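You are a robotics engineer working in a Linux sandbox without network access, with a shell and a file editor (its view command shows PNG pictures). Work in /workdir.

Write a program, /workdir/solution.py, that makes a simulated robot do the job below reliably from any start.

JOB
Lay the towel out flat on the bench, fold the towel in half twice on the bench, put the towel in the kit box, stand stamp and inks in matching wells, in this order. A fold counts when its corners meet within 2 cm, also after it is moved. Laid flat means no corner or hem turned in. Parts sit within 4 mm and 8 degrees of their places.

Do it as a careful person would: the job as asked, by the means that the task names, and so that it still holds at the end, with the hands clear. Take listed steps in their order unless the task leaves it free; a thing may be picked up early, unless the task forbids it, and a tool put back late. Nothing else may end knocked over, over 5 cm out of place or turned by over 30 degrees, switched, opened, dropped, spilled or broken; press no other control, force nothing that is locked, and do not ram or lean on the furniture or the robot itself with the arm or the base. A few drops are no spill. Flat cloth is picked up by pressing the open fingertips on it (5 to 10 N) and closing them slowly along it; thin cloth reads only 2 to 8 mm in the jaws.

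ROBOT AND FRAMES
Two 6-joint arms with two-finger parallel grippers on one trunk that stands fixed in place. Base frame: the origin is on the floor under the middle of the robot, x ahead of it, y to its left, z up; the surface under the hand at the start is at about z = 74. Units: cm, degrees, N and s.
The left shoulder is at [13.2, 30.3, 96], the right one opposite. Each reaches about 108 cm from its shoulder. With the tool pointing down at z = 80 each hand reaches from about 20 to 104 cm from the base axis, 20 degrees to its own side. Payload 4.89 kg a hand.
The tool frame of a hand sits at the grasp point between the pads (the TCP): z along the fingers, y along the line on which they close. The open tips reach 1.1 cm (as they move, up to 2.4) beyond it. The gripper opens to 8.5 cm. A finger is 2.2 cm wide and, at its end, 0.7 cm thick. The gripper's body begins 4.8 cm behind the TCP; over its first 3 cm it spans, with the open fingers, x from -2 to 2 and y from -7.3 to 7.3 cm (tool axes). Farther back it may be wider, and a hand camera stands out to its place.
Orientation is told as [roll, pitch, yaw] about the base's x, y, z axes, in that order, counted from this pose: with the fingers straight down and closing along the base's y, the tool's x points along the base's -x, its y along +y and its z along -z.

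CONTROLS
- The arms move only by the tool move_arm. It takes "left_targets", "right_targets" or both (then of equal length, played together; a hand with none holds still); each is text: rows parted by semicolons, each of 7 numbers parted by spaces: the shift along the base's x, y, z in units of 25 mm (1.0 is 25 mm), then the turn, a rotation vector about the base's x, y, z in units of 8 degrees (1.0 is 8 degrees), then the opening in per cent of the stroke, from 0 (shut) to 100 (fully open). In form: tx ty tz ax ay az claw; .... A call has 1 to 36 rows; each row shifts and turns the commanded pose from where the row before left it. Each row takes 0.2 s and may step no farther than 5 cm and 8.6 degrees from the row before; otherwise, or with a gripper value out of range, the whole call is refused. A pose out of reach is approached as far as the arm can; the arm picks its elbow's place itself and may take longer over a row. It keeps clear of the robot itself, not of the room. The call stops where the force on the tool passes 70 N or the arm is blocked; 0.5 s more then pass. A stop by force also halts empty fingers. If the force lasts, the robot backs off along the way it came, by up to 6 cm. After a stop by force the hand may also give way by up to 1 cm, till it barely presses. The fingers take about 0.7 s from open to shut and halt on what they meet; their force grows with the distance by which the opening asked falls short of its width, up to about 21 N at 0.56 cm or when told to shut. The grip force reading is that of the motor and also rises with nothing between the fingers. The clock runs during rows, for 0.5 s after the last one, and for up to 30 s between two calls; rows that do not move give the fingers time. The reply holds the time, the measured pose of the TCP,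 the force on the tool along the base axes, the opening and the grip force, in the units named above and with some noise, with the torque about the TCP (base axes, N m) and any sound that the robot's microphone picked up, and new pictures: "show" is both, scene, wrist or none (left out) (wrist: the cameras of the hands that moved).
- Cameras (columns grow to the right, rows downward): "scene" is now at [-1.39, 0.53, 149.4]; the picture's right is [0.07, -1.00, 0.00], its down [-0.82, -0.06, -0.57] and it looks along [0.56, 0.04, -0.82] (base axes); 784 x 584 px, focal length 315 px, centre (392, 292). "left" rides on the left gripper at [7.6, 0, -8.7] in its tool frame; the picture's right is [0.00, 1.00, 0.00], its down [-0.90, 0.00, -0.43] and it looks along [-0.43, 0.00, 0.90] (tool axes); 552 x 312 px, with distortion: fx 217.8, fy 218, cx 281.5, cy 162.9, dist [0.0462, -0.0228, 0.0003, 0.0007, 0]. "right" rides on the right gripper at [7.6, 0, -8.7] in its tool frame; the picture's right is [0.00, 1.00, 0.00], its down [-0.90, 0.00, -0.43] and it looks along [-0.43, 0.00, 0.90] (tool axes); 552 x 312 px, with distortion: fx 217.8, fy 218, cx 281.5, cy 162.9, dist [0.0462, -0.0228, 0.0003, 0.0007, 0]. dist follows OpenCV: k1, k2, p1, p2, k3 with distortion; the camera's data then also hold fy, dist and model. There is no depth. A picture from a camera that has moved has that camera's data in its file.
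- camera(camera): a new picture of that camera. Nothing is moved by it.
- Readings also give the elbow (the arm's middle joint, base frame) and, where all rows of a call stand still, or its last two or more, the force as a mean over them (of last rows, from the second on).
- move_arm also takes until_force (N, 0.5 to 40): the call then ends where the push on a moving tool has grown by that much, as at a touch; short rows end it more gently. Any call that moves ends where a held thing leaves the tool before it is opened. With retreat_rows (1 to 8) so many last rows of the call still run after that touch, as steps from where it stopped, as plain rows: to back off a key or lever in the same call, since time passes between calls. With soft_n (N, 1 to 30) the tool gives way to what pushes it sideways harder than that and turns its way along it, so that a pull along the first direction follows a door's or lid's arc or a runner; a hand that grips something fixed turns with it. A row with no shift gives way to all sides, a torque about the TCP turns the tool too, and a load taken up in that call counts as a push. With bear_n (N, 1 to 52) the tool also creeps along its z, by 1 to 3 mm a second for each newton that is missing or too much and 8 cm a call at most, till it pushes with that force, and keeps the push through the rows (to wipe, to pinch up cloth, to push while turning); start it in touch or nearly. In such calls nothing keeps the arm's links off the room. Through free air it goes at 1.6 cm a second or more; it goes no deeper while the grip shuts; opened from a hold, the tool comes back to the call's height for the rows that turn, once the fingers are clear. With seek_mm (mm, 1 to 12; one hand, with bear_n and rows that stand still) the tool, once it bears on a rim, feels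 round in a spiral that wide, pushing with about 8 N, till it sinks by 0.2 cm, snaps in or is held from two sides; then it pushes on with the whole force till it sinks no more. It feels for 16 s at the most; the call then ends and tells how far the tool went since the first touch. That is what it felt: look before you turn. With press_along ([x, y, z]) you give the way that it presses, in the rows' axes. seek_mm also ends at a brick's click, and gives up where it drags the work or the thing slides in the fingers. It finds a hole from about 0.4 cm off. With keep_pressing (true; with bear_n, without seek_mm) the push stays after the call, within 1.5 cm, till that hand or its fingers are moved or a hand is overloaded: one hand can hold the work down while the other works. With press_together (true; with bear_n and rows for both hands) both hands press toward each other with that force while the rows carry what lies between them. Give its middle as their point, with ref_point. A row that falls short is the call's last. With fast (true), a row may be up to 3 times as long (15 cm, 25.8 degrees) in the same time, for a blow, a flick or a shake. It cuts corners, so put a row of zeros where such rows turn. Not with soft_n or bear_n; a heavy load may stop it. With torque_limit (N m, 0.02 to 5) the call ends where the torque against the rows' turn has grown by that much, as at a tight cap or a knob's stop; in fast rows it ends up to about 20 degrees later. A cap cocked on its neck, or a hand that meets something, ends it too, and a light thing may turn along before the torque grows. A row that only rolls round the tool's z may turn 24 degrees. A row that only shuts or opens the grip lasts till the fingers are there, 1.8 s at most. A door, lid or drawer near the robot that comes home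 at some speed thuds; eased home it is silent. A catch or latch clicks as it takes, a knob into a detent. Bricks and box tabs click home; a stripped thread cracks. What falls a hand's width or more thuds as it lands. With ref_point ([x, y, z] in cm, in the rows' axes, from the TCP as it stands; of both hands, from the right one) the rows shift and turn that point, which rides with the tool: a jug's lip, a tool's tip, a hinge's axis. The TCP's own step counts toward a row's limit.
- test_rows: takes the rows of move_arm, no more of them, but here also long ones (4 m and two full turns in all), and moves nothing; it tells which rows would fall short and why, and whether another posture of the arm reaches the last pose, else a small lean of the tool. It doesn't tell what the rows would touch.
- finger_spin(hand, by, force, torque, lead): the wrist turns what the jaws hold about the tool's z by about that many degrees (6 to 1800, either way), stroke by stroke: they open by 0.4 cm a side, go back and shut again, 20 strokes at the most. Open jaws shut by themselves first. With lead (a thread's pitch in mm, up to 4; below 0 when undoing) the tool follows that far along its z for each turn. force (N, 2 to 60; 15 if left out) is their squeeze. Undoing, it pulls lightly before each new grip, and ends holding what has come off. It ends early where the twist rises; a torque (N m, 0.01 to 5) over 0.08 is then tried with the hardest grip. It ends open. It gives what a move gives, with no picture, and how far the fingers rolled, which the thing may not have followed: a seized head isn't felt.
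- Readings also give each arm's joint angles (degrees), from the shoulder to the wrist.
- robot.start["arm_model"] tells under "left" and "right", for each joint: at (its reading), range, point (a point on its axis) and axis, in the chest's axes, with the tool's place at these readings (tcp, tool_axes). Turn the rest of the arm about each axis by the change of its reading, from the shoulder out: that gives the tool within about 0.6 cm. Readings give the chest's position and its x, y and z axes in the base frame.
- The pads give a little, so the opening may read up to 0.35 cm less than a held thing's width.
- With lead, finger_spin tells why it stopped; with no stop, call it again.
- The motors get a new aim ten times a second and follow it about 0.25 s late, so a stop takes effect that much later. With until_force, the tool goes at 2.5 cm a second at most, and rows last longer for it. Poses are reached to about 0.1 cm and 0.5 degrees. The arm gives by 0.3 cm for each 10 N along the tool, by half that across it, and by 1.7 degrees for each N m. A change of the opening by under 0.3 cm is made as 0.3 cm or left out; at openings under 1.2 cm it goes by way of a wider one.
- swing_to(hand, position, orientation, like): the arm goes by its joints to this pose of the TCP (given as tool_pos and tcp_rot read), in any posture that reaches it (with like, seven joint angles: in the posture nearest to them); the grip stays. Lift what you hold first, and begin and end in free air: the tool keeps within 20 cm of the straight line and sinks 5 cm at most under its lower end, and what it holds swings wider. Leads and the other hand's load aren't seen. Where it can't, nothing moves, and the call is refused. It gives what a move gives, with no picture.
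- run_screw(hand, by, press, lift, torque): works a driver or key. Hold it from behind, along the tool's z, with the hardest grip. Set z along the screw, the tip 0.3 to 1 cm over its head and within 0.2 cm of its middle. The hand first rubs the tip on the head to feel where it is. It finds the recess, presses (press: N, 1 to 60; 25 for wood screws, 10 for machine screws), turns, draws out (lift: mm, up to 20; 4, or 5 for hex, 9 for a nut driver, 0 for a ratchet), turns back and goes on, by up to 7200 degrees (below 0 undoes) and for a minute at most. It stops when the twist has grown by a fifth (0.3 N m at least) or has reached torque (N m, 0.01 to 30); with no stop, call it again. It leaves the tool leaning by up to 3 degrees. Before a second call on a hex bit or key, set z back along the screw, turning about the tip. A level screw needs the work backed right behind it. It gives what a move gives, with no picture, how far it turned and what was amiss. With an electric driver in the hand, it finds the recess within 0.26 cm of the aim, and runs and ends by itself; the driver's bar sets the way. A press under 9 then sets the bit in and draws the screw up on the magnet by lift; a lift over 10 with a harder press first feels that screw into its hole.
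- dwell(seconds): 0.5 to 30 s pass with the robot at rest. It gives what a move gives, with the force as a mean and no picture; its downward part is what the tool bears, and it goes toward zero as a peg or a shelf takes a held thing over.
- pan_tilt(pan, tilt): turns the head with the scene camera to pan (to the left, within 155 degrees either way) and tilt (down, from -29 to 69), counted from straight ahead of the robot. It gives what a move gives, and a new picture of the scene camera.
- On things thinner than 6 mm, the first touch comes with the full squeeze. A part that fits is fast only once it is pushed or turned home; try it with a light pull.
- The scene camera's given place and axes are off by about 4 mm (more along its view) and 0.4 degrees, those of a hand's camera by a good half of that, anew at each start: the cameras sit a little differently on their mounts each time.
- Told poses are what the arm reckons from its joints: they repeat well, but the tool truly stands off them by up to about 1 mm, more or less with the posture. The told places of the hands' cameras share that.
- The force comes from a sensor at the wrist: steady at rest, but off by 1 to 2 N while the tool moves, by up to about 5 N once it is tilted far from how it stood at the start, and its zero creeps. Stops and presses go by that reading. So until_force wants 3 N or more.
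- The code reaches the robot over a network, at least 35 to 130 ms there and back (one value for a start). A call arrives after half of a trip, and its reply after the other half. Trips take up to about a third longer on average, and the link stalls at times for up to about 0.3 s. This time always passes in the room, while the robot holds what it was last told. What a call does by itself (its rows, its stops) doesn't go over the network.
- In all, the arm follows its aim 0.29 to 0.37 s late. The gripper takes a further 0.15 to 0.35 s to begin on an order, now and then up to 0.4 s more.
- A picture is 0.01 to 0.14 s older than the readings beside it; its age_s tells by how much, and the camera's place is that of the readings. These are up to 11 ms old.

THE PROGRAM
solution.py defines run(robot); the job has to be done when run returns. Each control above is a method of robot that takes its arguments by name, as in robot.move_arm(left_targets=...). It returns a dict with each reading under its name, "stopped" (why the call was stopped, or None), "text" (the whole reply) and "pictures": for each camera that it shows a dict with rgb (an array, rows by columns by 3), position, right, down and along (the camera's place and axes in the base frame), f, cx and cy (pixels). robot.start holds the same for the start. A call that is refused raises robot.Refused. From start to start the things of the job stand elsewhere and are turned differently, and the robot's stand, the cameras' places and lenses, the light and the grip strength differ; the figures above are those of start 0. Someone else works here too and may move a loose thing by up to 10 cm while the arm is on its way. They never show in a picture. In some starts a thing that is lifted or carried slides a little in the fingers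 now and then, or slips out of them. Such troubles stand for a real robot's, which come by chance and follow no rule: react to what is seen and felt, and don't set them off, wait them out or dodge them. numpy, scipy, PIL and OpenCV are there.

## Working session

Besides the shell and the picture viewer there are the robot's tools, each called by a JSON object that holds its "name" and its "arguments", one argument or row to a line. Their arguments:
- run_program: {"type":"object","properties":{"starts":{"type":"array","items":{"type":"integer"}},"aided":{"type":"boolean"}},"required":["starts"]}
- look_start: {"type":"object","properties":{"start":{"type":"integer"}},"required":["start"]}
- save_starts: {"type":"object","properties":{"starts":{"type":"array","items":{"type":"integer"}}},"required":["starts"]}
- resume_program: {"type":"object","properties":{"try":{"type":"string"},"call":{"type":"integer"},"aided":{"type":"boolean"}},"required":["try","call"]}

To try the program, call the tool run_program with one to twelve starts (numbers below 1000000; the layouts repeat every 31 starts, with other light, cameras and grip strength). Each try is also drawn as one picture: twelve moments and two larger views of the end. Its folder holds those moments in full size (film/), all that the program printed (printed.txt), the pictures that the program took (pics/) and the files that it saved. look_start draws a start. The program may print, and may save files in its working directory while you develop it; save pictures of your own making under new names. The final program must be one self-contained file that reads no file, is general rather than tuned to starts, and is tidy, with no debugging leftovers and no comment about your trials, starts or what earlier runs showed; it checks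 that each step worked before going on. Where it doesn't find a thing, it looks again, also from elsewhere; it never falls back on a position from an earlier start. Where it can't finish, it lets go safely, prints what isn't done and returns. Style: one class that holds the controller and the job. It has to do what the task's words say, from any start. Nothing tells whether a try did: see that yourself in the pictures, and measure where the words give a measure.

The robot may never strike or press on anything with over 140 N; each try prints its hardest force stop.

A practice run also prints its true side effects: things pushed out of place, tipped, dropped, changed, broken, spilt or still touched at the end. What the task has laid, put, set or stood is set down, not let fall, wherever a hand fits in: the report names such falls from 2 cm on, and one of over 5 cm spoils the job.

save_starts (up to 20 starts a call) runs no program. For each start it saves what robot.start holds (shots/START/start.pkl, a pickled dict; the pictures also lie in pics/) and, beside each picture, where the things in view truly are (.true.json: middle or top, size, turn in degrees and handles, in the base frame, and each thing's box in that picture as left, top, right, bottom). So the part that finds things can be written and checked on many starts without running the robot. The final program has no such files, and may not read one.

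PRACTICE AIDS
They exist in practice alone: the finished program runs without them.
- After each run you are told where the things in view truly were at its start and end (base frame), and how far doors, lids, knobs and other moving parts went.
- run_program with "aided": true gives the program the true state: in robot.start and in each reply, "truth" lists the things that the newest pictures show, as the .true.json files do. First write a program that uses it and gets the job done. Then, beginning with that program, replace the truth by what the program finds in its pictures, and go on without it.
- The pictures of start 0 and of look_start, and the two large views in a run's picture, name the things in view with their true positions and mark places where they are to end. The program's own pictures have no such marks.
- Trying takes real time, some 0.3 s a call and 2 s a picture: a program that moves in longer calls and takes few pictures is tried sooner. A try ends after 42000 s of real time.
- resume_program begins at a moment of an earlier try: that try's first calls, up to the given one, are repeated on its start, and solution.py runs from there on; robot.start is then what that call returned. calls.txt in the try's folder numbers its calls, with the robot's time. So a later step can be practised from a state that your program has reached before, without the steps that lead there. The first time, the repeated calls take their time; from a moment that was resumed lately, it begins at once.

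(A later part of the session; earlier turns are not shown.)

View /workdir/tmp/a.png

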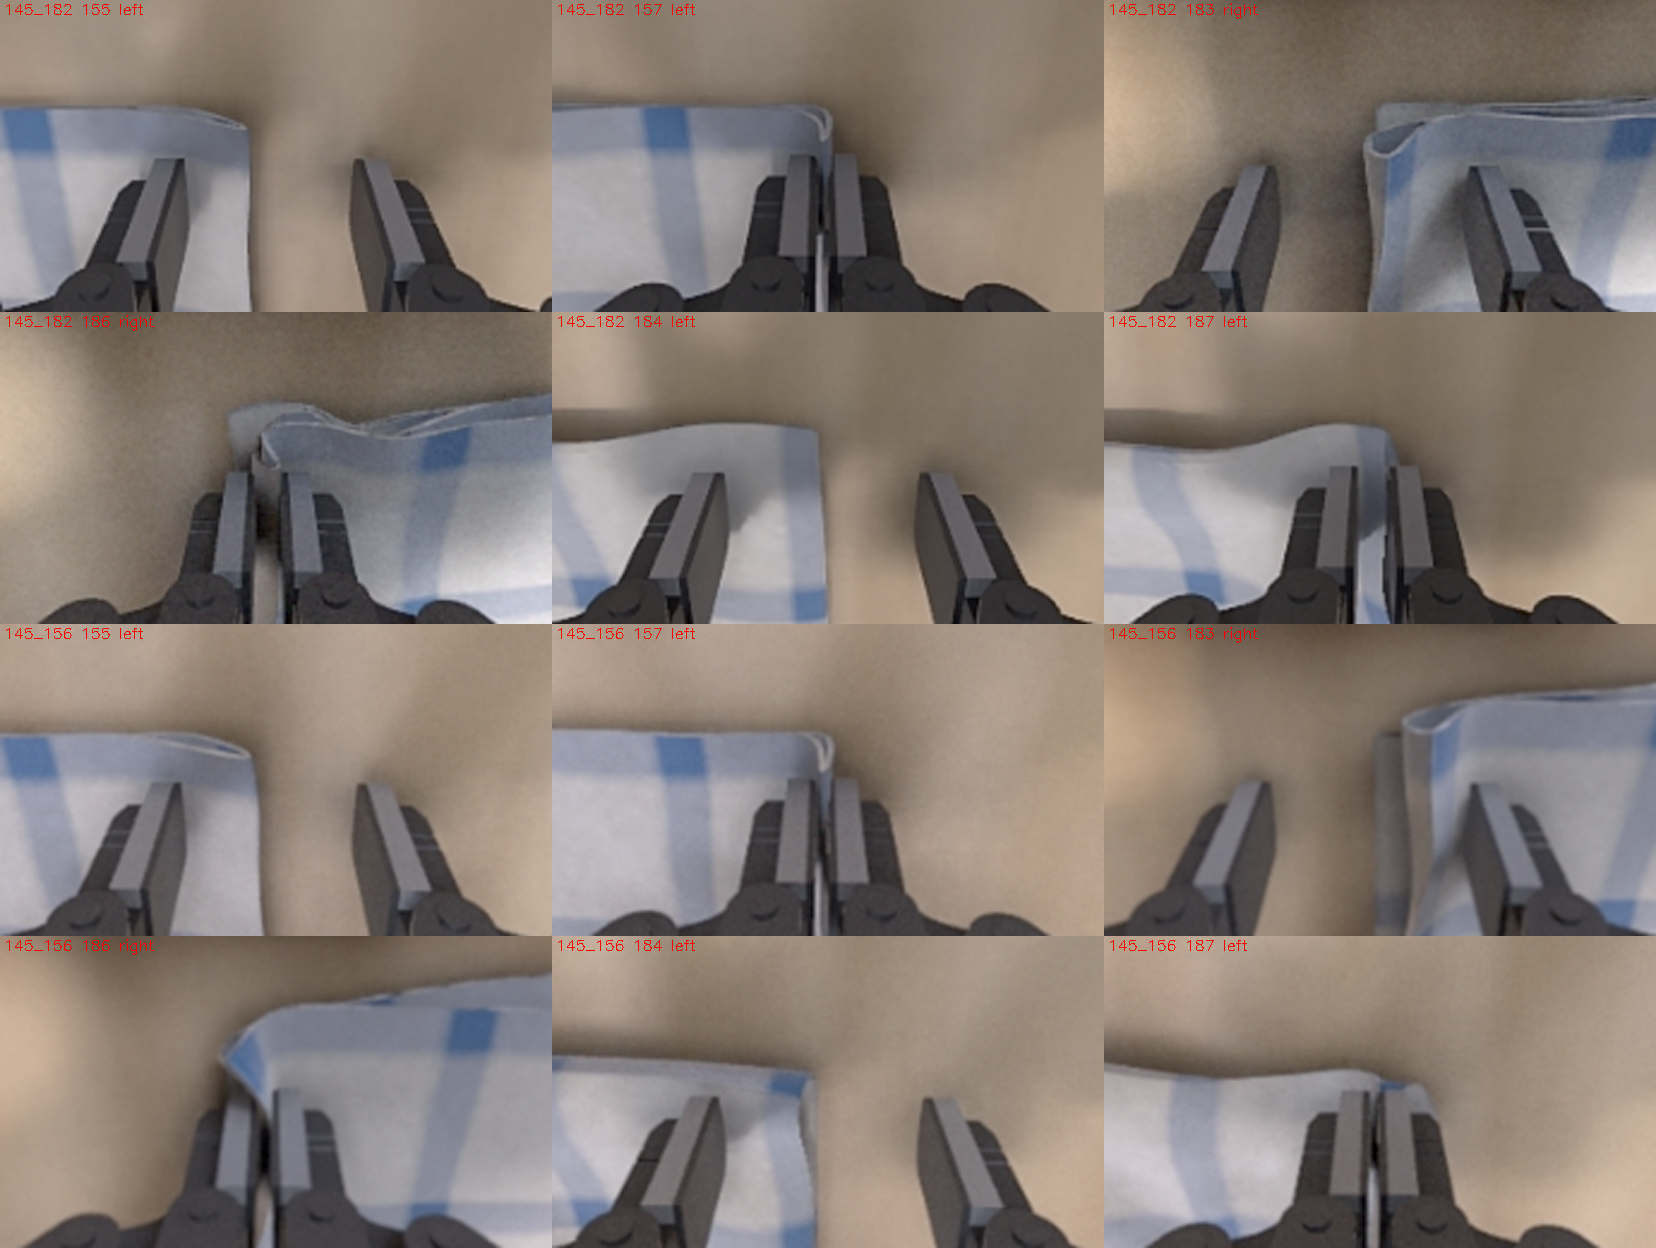

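```bash
cd /workdir && cat src/00_head.py && cat src/60_fold.py
```

```text
"""Lay a towel flat, fold it twice, put it in the kit box, then seat the stamp and the inks.

Units are cm, degrees and N, in the base frame.  A hand's pose is six numbers: the point where
its shut fingertips meet, its yaw, and its lean (a level vector toward which the fingers point,
as long as the angle by which they leave the vertical).
"""
from itertools import combinations, permutations, product
from types import SimpleNamespace

import cv2
import numpy as np
from scipy import ndimage
from scipy.spatial.transform import Rotation

HANDS = ("left", "right")
SIDE = {"left": 1.0, "right": -1.0}
OTHER = {"left": "right", "right": "left"}
NEAR, FAR = -1, 1               # the towel's two long sides, and the ways toward them

BENCH_Z = 74.0
STROKE = 8.5                    # widest opening of the jaws
TIP = 2.4                       # from the TCP to the shut fingertips
CAMERA_MOUNT = (-7.6, 0.0, 8.7 + TIP)   # a hand's camera, from its fingertips
FINGERTIP_HALVES = (0.9, 0.5)   # of the end face of the shut fingers
WRIST_RANGE = 168.0
MAX_LEAN = 42.0                 # at the bench; with more, the forearm comes down on things
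TRUNK_FRONT = 26.0              # a wrist stays ahead of this
NEAREST_HOLD = 32.0             # a crease is carried no nearer to an arm's base
ARM_GAP = 2.5                   # least room between the two arms
ROOM = (15.0, 135.0, -105.0, 115.0)     # x and y bounds of the bench map
WOOD = np.array([1.17, 1.0, 0.815])     # the bench's colour in a balanced picture
WOOD_WARMTH = 0.35

TOWEL_LONG, TOWEL_SHORT = 47.3, 34.4
TOWEL_AREA = TOWEL_LONG * TOWEL_SHORT
TOWEL_DIAGONAL = float(np.hypot(TOWEL_LONG, TOWEL_SHORT))
PAD_LONG, PAD_SHORT = TOWEL_LONG / 2, TOWEL_SHORT / 2      # the towel, folded twice
FIRM = 0.135                    # jaws narrower than this hold cloth by its very edge
DOUBLED = 0.225                 # jaws wider than this hold more than one layer
FOURFOLD = 0.285                # jaws wider than this hold four layers
WEDGED = 0.62                   # jaws wider than this have cloth standing across them
OUTLINE_STEP = 0.2
PATCH = np.array(list(product(np.linspace(-0.5, 0.5, 9), repeat=2)))    # points all over a unit square
BITES = (2.6, 3.0, 3.8, 4.8)    # how much of a corner a pinch takes in, try after try
TRAIL_WIDTHS = (7, 10, 13, 14, 14, 12, 10, 8, 6)    # room beside a trailed towel, tail to head
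FLING = ((-24, 0), (-16, 0), (-8, 0), (0, 0), (0, -2), (-7, -9), (-14, -17), (-17, -20))    # ahead, up
HOVER = 0.12                    # of a smoothing finger above the cloth
GRIP_INSET = 2.2                # of a pinch from the end of a crease
HEM_INSET, HEM_LEAN = 1.0, 21   # of the fingers that have to catch the lower of two hems
RIDGE_OPENING, WIDE_OPENING, RIDGE_FORCE = 4.6, 8.2, 10
CREASE_BITES = {1: 2.3, 2: 2.2, 4: 6.3}     # how much of a crease is in the jaws, by the towel's layers
PAD_THICKNESS = 0.4
ROUGH_TOLERANCE, STRIP_TOLERANCE, PAD_TOLERANCE = 3.0, 2.0, 2.0
DABS = np.arange(-6.6, 6.7, 2.2)            # along each half of the first fold
DAB_INSET = 1.3                 # of a dab from the edge of a fold
TAUTNESS = 0.014                # by this share a carried crease is stretched
BAY_REACH = 13.1                # from the middle of the bay to where the last crease comes to lie
BRINK_ROOM = 28.0               # cloth can hang before a bench that is this far from the robot
# How a lifted crease comes down.  Each stage gives the way still to go and the height, both as
# a share of the hanging length and some cm, and then the tilt of the hands.
OVER_BRINK = ((1, 7, 1, 2, 0), (1, 6, 0.45, 0, 0), (0.6, 3, 0.37, 0, 20), (0.25, 3, 0, 2.5, 30), (0, 0, 0, 1.3, 30))
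OVER_WALL = ((1, 7, 1, 1.5, 0), (1, 0, 1, -0.5, 0), (0.2, 0, 0.36, 0, 0), (0, -0.8, 0, 1.3, 0), (0, 0, 0, 1.3, 30))
WITH_SWING = ((1, 15, 1, 2, 0), (1, -3, 1, -6, 15), (0, 0, 0, 1.2, 30))
SWING = ((0.39, 0), (0, 0), (0.5, 0.125), (1, 1))      # shares ahead and down

WELL_PITCH, STAMP_PITCH = 5.4, 5.8
WELL_Z = BENCH_Z + 2.3          # top of the insert that holds the wells
RING_RADIUS = 2.47
CAP_RADIUS = 1.8
POT_HEIGHT = 4.9
STAMP_SIDE, BLOCK_HEIGHT, STAMP_HEIGHT = 3.8, 2.7, 6.3
KNOB_RADIUS = 1.28
TRAY_Z = BENCH_Z + 0.5          # floor of the tray, and of the box
BOX_HALF, BOX_DEPTH = 14.5, 3.1
BAY_HALVES = np.array([13.8, 10.5])     # of the box's compartment for the towel
INKS = ("red", "yellow", "green", "blue")
PART_HEIGHT = {"stamp": STAMP_HEIGHT, **dict.fromkeys(INKS, POT_HEIGHT)}
GRIP_HEIGHT = {"stamp": BLOCK_HEIGHT, **dict.fromkeys(INKS, 2.4)}    # fingertips above a part's foot


class KitJob:
    """Controls the two arms and carries out the job."""

    def __init__(self, robot):
        self.robot = robot
        self.state = dict(robot.start)
        self.opening = {hand: self.state[hand + "_grip_width"] for hand in HANDS}
        self.arms = {hand: self.measure_arm(robot.start["arm_model"][hand]) for hand in HANDS}
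        self.mount_error = {"left": np.zeros(3), "right": np.zeros(3), "scene": np.zeros(3)}
        self.wood_seen = {camera: [] for camera in self.mount_error}
        self.bench = None
        self.box = None
        self.box_home = None
        self.parts = {}
        self.done = []
        self.site = None
        self.towel_near = None
        self.misses = []
        self.laid = []

    # ------------------------------------------------------------------ small geometry

    @staticmethod
    def changed(record, **fields):
        return SimpleNamespace(**{**vars(record), **fields})

    @staticmethod
    def unit(vector):
        vector = np.asarray(vector, float)
        return vector / np.maximum(np.linalg.norm(vector, axis=-1, keepdims=True), 1e-9)

    @staticmethod
    def heading(vector):
        return float(np.degrees(np.arctan2(vector[1], vector[0])))

    @staticmethod
    def toward(degrees):
        return np.array([np.cos(np.radians(degrees)), np.sin(np.radians(degrees))])

    @staticmethod
    def leftward(vector):
        return np.array([-vector[1], vector[0]])

    @staticmethod
    def wrap(degrees, period=360.0):
        return (degrees + period / 2) % period - period / 2

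    @staticmethod
    def gap(a, b):
        return float(np.linalg.norm(np.asarray(a)[:2] - np.asarray(b)[:2]))

    @staticmethod
    def at(point, z, yaw, lean=(0.0, 0.0)):
        return np.array([point[0], point[1], z, yaw, lean[0], lean[1]], float)

    @staticmethod
    def shifted(pose, by=(0.0, 0.0), z=None):
        pose = np.array(pose, float)
        pose[:2] += by
        if z is not None:
            pose[2] = z
        return pose

    @staticmethod
    def raised(pose, by):
        return pose + [0, 0, by, 0, 0, 0]

    def arc(self, first, last, profile):
        """Poses between two others, each given by its share of the way and its height."""
        return [self.shifted(first + share * (last - first), z=BENCH_Z + height)
                for share, height in profile]

    # ------------------------------------------------------------------ folding and boxing
    # Both hands pinch up the ends of a crease and lift it, so that the two halves hang side by
    # side.  Drawn along as they come down, the hems trail out evenly and lie on each other.

    def checked(self, shape, long, tolerance):
        """The outline of the folded towel, which has to be a clean rectangle of this length."""
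        if min(max(self.misfit(shape, *size)) for size in permutations((long, PAD_SHORT))) > tolerance:
            raise RuntimeError("the towel's corners don't meet")
        return shape

    def crease_of(self, shape, heading, layers):
        """The line to lift an outline by, across the side that runs most nearly along a heading."""
        corners = self.box_round(shape).corners
        sides = np.roll(corners, -1, axis=0) - corners
        sides = (sides - np.roll(sides, 2, axis=0)) / 2
        heading += self.wrap(self.heading(max(sides, key=np.linalg.norm)) - heading, 90)
        length, width = ((sides @ self.toward(heading + turn)).max() for turn in (0, 90))
        return self.crease_at(corners.mean(axis=0), heading, length, width, layers)

    def crease_at(self, centre, heading, length, width, layers):
        """The line to lift a towel by: its middle line, or its last crease once it has four layers.

        Of the depth that the towel will have behind that line, a drop hangs from the fingertips.
        """
        ahead, depth = (length / 2 - CREASE_BITES[4], length) if layers == 4 else (0.0, length / 2)
        return SimpleNamespace(middle=centre + ahead * self.toward(heading), heading=heading,
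                               layers=layers, sense=int(layers == 4), width=width, depth=depth, sidestep=0.0, hem=1,
                               span=width - 2 * GRIP_INSET, drop=depth - CREASE_BITES[layers])

    def crease_after(self, plan):
        """The next line to lift the towel by, once it is halved as planned."""
        crease, turn = plan.crease, 90 * (plan.crease.layers == 1)
        return self.crease_at(self.middle_on(crease, plan.berth), plan.berth.heading + turn,
                              crease.width, crease.depth, 2 * crease.layers)

    def middle_on(self, crease, berth):
        return berth.end + (crease.depth / 2 - crease.drop) * self.toward(berth.heading)

    def fold_lengthwise(self, shape):
        """Fold the flat towel into a long strip.  Gives the crease for the second fold."""
        missing = self.box_round(shape).missing
        plan = self.lift_and_lay(self.crease_of(shape, self.site.angle, 1), self.pinch_ridge)
        self.find_box()
        self.mark_obstacles()
        shape = self.checked(self.find_towel(), TOWEL_LONG, ROUGH_TOLERANCE)
        crease = self.crease_of(shape, self.crease_after(plan).heading, 2)
        self.press_strip(crease)
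        shape = self.checked(self.scan_strip(shape, crease), TOWEL_LONG, STRIP_TOLERANCE)
        # The fuller of the two upper corners is the one to go underneath: it is less apt to turn in.
        return self.changed(self.second_crease(shape, crease.heading), sense=np.sign(missing @ [1, -1, 1, -1]))

    def second_crease(self, shape, heading):
        """The strip's middle line, out to the very hems: only there do fingertips reach the lower layer."""
        crease = self.crease_of(shape, heading, 2)
        way, out = self.toward(crease.heading), self.toward(crease.heading + 90)
        along, across = ((shape.outline - crease.middle) @ np.column_stack([way, out])).T
        more = np.median(across[(abs(along) < 3) & (across > 0)]) - HEM_INSET - crease.span / 2
        return self.changed(crease, middle=crease.middle + more / 2 * out, span=crease.span + more,
                            sidestep=more / 2)

    def scan_strip(self, shape, crease):
        """The strip's outline, seen anew from straight above both of its ends."""
        way = self.toward(crease.heading % 180)
        self.travel({hand: self.overhead(hand, crease.middle + SIDE[hand] * PAD_LONG * way,
                                         self.heading(-SIDE[hand] * way)) for hand in HANDS}, opening=STROKE)
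        return self.silhouette([*map(self.picture, HANDS), *shape.pictures], shape.centre, 35, 0.1) or shape

    def press_strip(self, crease):
        """Dab along the strip's folded side, so that it stays sharp."""
        way = self.toward(crease.heading % 180)
        middle = crease.middle + (crease.width / 2 - DAB_INSET) * self.toward(crease.heading - 90)
        for along in DABS:
            self.dab({hand: middle + (along + SIDE[hand] * 11.6) * way for hand in HANDS}, way, 0.08)
        self.lift(HANDS, 5)

    def dab(self, spots, way, height):
        """Press the cloth down to a height with the open fingertips, round a spot for each hand."""
        stands = self.cheapest({hand: list(self.dabbing_stands(hand, spot, way, height))
                                for hand, spot in spots.items()}, WIDE_OPENING)
        if stands is None:
            return
        if any(abs(stand.pose - self.pose(hand)).max() > 7.5 for hand, stand in stands.items()):
            self.travel({hand: self.raised(stand.pose, 2.6) for hand, stand in stands.items()}, opening=WIDE_OPENING)
        self.play({hand: [self.shifted(self.pose(hand), z=stand.pose[2] + 2.6),
                          *(self.raised(stand.pose, by) for by in (2.6, 0.6, 0, 0))]
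                   for hand, stand in stands.items()}, [1, 2, 1, 1, 2])

    def dabbing_stands(self, hand, point, way, height):
        """The poses in which both open fingertips bear on the cloth round a point."""
        for pose in self.stances(hand, point, way, 0.0, WIDE_OPENING):
            sloping, _, upright = abs(self.turn_of(pose).as_matrix()[2])
            pose[2] += FINGERTIP_HALVES[0] * sloping - self.shortening(WIDE_OPENING) * upright + height
            yield SimpleNamespace(pose=pose, cost=np.hypot(*pose[4:6]) + abs(pose - self.pose(hand))[3:].sum() / 2)

    def fold_across(self, crease):
        """Fold the strip in half.  Gives the crease to carry it by."""
        plan = self.lift_and_lay(crease, self.pinch_ridge)
        shape = self.checked(self.find_towel(36), PAD_LONG, PAD_TOLERANCE)
        # The loose corners splay out as they hang, so their side gets more room in the box.
        return self.changed(self.crease_of(shape, plan.berth.heading, 4), hem=plan.sense, sidestep=-1.2 * plan.sense)

    def box_towel(self, crease):
        """Lift the folded towel by its last crease into the bay, and see that it lies inside."""
        self.find_box()
        self.lift_and_lay(crease, self.pinch_crease)
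        self.find_box()
        shape = self.checked(self.find_towel(36), PAD_LONG, PAD_TOLERANCE)
        if self.depth_in_bay(shape.outline).min() < -1.0:
            raise RuntimeError("the towel hangs over the wall of the box")

    def lift_and_lay(self, crease, grasp):
        """Take the towel by a crease and lay it on the handiest berth.  Gives the plan followed."""
        plan = self.plan_lift(crease)
        self.pick_up(plan, grasp)
        self.fly(plan)
        self.release_ridge(1.8 if crease.layers == 1 else 5.0)
        return plan

    def berths_for(self, crease):
        """Places to lay a crease, the handiest first."""
        if crease.layers == 4:
            return self.berths_in_bay()
        berths = [*self.berths_at_brink(crease), *self.berths_by_box(crease), *self.berths_on_bench(crease)]
        return sorted(berths, key=lambda berth: berth.trouble)[:15]

    def berths_in_bay(self):
        """The ways into the bay: over a wall, or else straight down."""
        return [SimpleNamespace(end=self.box.bay + (BAY_REACH - CREASE_BITES[4]) * way, heading=self.heading(way),
                                floor=TRAY_Z, profile=OVER_WALL[skip:], trouble=6.0 * skip + self.drift(way))
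                for skip in (0, 1) for way in (-self.box.along, self.box.along)]

    def drift(self, way):
        """What speaks against drawing cloth over the box's wall this way: the box follows a little."""
        return max((self.box.centre - self.box_home) @ way, 0) ** 2

    def berths_at_brink(self, crease):
        """Berths onto which the towel is drawn over the near edge of the bench."""
        out, brink = self.bench.edges[2]
        if -brink < BRINK_ROOM:
            return []
        ends = (brink - crease.drop - 3.0) * out + np.outer(np.arange(-60, 60), self.leftward(out))
        return self.rated(crease, ends, self.heading(-out), OVER_BRINK, crease.drop - 1)

    def berths_by_box(self, crease):
        """Berths onto which the strip is drawn out of the bay, over a wall."""
        for way, half in zip((self.box.along, self.box.across), BAY_HALVES * (crease.layers == 2)):
            if half:
                ends = self.box.bay + np.outer([half + crease.drop + 4.0], way)
                yield from self.rated(crease, ends, self.heading(way), OVER_WALL, crease.drop - 2, 1 + self.drift(way))

    def berths_on_bench(self, crease):
        """Berths with no edge before them, where the lowest layer is apt to end a little short."""
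        ends = self.bench.grid.points[::3, ::3, :2].reshape(-1, 2)
        ends = ends[(np.linalg.norm(ends - crease.middle, axis=1) < 45) & (self.elbow_room(ends) > 0)]
        for turn in range(-180, 180, 15):
            trouble = 3.0 * crease.layers + (self.wrap(turn, 180) / (90 * crease.layers)) ** 2
            yield from self.rated(crease, ends, crease.heading + turn, WITH_SWING, crease.drop + 12, trouble)

    def rated(self, crease, ends, heading, profile, run, trouble=0.0):
        """The berths at the best of these ends, by their room over a run and their reach."""
        way, along = self.toward(heading), self.toward(heading + 90)
        bite, (right, side_wall) = crease.depth - crease.drop, self.bench.edges[3]
        patch = (PATCH * [run + bite, crease.width] + [(bite - run) / 2, 0]) @ [way, along]
        again = self.middle_on(crease, SimpleNamespace(end=ends, heading=heading))
        margins = [self.elbow_room(ends[:, None] + patch).min(axis=1) - 2.5]
        for hand, arm in self.arms.items():
            own = ends + SIDE[hand] * along[1] * crease.span / 2 * along - arm.base[:2]
            spans = np.linalg.norm([own, own - (crease.drop + profile[0][1]) * way], axis=2)
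            margins += [*0.6 * (100 - spans), *0.6 * (spans - NEAREST_HOLD),
                        0.5 * (92 - np.linalg.norm(again - arm.base[:2], axis=1)),
                        side_wall - (own + arm.base[:2]) @ right - 20]
        trouble += (np.exp(-0.6 * np.array(margins)).sum(axis=0)
                    + np.linalg.norm(ends - run * way - crease.middle, axis=1) / 300)
        for _ in range(3 if crease.layers == 1 else 1):
            best = trouble.argmin()
            if margins[0][best] > -2:
                yield SimpleNamespace(end=ends[best], heading=heading, floor=BENCH_Z, profile=profile,
                                      trouble=trouble[best])
            trouble[np.linalg.norm(ends - ends[best], axis=1) < 4] = np.inf

    @staticmethod
    def strain(hold):
        return sum(grip.cost for grip in hold.values())

    def holds_on(self, crease):
        """The ways for both hands to stand on the ends of a crease, the most upright first."""
        line, holds = np.array([*crease.middle, BENCH_Z + 1.0, crease.heading, 0.0]), []
        for side in (1, -1):
            ways = [[list(self.posed(hand, self.first_leanings(crease, side * SIDE[hand], turn), line))
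                     for turn in (-90, 90)] for hand in HANDS]
            holds += [self.cheapest(dict(zip(HANDS, options)), RIDGE_OPENING) for options in product(*ways)]
        return sorted(filter(None, holds), key=self.strain)

    @staticmethod
    def first_leanings(crease, end, turn):
        """The ways to pinch one end of a crease, with the fingers leaning along it.

        At the strip's hems they had best lean outward, so that their edges bear on both rims.
        """
        wish, slack = (-HEM_LEAN, 14) if crease.layers == 2 and end == crease.hem else (0, 20)
        return [SimpleNamespace(offset=end * crease.span / 2, turn=turn, lean=lean, pinched=lean, tilt=0,
                                cost=((lean - wish) / slack) ** 2, pose=None) for lean in range(-35, 36, 7)]

    def next_leanings(self, grip, wish):
        """The ways to go on from a grip: leaning nearly as it pinched, and tilted nearly as wished."""
        for bend, tilt in product((0, -9, 9, -18, 18), grip.tilt + np.arange(-30, 31, 10)):
            cost = (bend / 12) ** 2 + ((tilt - wish) / (45 - abs(wish) / 2)) ** 2 + ((tilt - grip.tilt) / 70) ** 2
            yield self.changed(grip, lean=grip.pinched + bend, tilt=tilt, cost=cost)

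    def posed(self, hand, grips, line):
        """Those of these grips on a line (x, y, z, heading) that the arm can take, with their poses."""
        way = self.toward(line[3])
        along = self.leftward(way)
        for grip in grips:
            upright = self.at(line[:2] + grip.offset * along, line[2], line[3] + grip.turn, grip.lean * along)
            tilting = self.turn_of(self.at(line, 0.0, 0.0, -grip.tilt * way))
            pose = self.unwound(hand, self.pose_of(upright[:3], tilting * self.turn_of(upright)))
            if self.manageable(hand, pose, grip.pose):
                yield self.changed(grip, pose=pose)

    def flight(self, crease, berth, turn):
        """The lines by which a crease rises, turns by this much on its way, and lands on a berth."""
        way, heading = self.toward(berth.heading), crease.heading + turn
        sense = np.sign(way @ self.toward(heading))
        end = berth.end + crease.sidestep * self.toward(heading + 90)
        landing = [[*end - (back * crease.drop + more_back) * way,
                    berth.floor + up * crease.drop + more_up, heading, sense * tilt]
                   for back, more_back, up, more_up, tilt in berth.profile]
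        count = int(max(abs(turn) / 22, self.gap(crease.middle, landing[0]) / 14)) + 1
        lines = np.linspace([*crease.middle, 0.0, crease.heading, 0.0], landing[0], 4 * count + 1)
        under = lines[:, :2] + np.multiply.outer(np.linspace(-0.5, 0.5, 7) * crease.span, self.toward(lines[:, 3] + 90).T)
        lines[:, 2] = ndimage.maximum_filter1d(self.ground(under, 3.5).max(axis=0), 7) + crease.drop + 2
        return np.vstack([lines[::4], landing])

    def plan_lift(self, crease):
        plan = self.easiest_lift(crease, 60.0, crease.layers < 4)
        if plan is None:
            raise RuntimeError("the two hands can't carry the towel from where it lies")
        return plan

    def easiest_lift(self, crease, budget, look_ahead):
        """The way to lift and lay a crease that is easiest, counting the lift to follow; or None."""
        best, firsts = None, self.holds_on(crease)
        for berth in self.berths_for(crease):
            for plan in self.flights(crease, berth, firsts, budget):
                if look_ahead and plan.cost < budget:
                    sequel = self.easiest_lift(self.crease_after(plan), min(budget - plan.cost, 25.0), False)
                    plan.cost += sequel.cost + self.narrowness(sequel.crease) if sequel else 25.0
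                if plan.cost < budget:
                    best, budget = plan, 0.9 * plan.cost - 0.3
        return best

    def narrowness(self, crease):
        """What speaks against a crease's place: a little off it, the hands might find no hold."""
        return sum(3.0 for way in self.toward(np.arange(0, 360, 90)).T
                   if not self.holds_on(self.changed(crease, middle=crease.middle + 2.5 * way)))

    def flights(self, crease, berth, firsts, budget):
        """The series of holds that take a crease to a berth.

        Their sense is 1 if the half that lies ahead of the crease comes to lie underneath, else -1.
        """
        turns = {sense: self.wrap(berth.heading - crease.heading + 90 * (1 - sense)) for sense in (1, -1)}
        for (sense, turn), first in product(turns.items(), firsts):
            holds, lines = [first], self.flight(crease, berth, turn)
            cost = berth.trouble + 2 * self.strain(first) + (turn / 120) ** 2 + 4.0 * (sense == -crease.sense)
            cost += 2.0 * (lines[:, 2].max() > TRAY_Z + STAMP_HEIGHT + crease.drop)
            while cost < budget and len(holds) <= len(lines) and abs(turn) < 150:
                line = lines[len(holds) - 1]
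                holds.append(self.cheapest({hand: list(self.posed(hand, self.next_leanings(grip, line[4]), line))
                                            for hand, grip in holds[-1].items()}, 1.0))
                cost += self.strain(holds[-1]) / 3 if holds[-1] else np.inf
            if cost < budget and len(holds) > len(lines):
                yield SimpleNamespace(cost=cost, holds=holds, crease=crease, berth=berth, sense=sense)

    def pick_up(self, plan, grasp):
        """Bring the hands over a crease and grasp it; the hand at the hems is named last."""
        grips = sorted(plan.holds[0].items(), key=lambda item: item[1].offset * plan.crease.hem)
        stands = {hand: grip.pose for hand, grip in grips}
        self.travel({hand: self.aside(hand, stand) for hand, stand in stands.items()}, opening=RIDGE_OPENING)
        self.go({hand: [self.shifted(stand, z=BENCH_Z + 7)] for hand, stand in stands.items()})
        grasp(stands, plan.crease)

    def fly(self, plan):
        """Lift the crease that the hands have pinched, and lay it on its berth."""
        height = max(BENCH_Z + 6, *(self.pose(hand)[2] + 1 for hand in HANDS))
        self.go({hand: [self.shifted(grip.pose, z=height)] for hand, grip in plan.holds[0].items()}, step=1.0)
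        if min(map(self.width, HANDS)) < FIRM:
            raise RuntimeError("a hand has not got hold of the towel")
        paths = {hand: np.array([hold[hand].pose for hold in plan.holds]) for hand in HANDS}
        stretch = TAUTNESS / 2 * (paths["left"] - paths["right"]) * [1, 1, 0, 0, 0, 0]
        paths = {hand: path + SIDE[hand] * stretch for hand, path in paths.items()}
        count = len(plan.berth.profile)
        self.carry({hand: path[1:-count] for hand, path in paths.items()}, step=2.0, ease=6)
        self.towel_near = self.middle_on(plan.crease, plan.berth)
        land = self.swing_down if plan.berth.profile is WITH_SWING else self.draw_down
        land({hand: path[-count:] for hand, path in paths.items()})

    def swing_down(self, paths):
        """Swing the hems back as they come down: landing upright, the lowest would turn under."""
        swings = {hand: [high + (low - high) * [ahead, ahead, down, ahead, ahead, ahead] for ahead, down in SWING]
                  for hand, (high, low, *_) in paths.items()}
        self.carry({hand: [paths[hand][0], swing[0]] for hand, swing in swings.items()}, step=1.6, ease=5)
        self.play({hand: self.pose(hand) + swing[1:] - swing[0] for hand, swing in swings.items()},
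                  [1] * (len(SWING) - 1), fast=True)
        self.draw_down({hand: path[2:] for hand, path in paths.items()})

    def draw_down(self, paths):
        self.carry(paths, step=1.6, ease=3)

    def aside(self, hand, pose):
        """A pose above this one, and well away from the other hand."""
        return self.at(pose[:2] + 12 * self.unit(self.parked(hand)[:2] - self.parked(OTHER[hand])[:2]),
                       BENCH_Z + 13, pose[3], pose[4:6] / 2)

    def pinch_ridge(self, poses, crease):
        """Press the open fingertips on the cloth and push it up between them."""
        self.go({hand: [self.shifted(pose, z=BENCH_Z + 2.5)] for hand, pose in poses.items()},
                opening=2 * CREASE_BITES[crease.layers])
        self.settle(poses)
        self.stroke(dict.fromkeys(poses, np.zeros(2)), 0.0, RIDGE_FORCE, (4, 9, 3))

    def pinch_crease(self, poses, crease):
        """Pin all four layers down with one finger, and sweep the crease up to it with the other."""
        way, opening = self.toward(crease.heading), CREASE_BITES[4] + 1.0
        roll = self.roll_over(PAD_THICKNESS, opening)
        poses = {hand: pose + [*opening / 2 * way, 0, 0, *-roll * way] for hand, pose in poses.items()}
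        self.go({hand: [self.shifted(pose, z=BENCH_Z + 3)] for hand, pose in poses.items()}, opening=opening)
        self.settle(poses)
        for hand in poses:
            self.stroke({hand: way}, 0.0, RIDGE_FORCE, (4, 9, 3), PAD_THICKNESS)

    def release_ridge(self, opening):
        """Open both hands, draw them back along the fingers, and part them."""
        self.set_jaws(HANDS, 1.8)
        poses = {hand: self.pose(hand) for hand in HANDS}
        self.move({hand: [pose - [*7.0 * self.fingers_of(pose), 0, 0, 0], self.aside(hand, pose)]
                   for hand, pose in poses.items()}, step=2.0, opening=opening)
```

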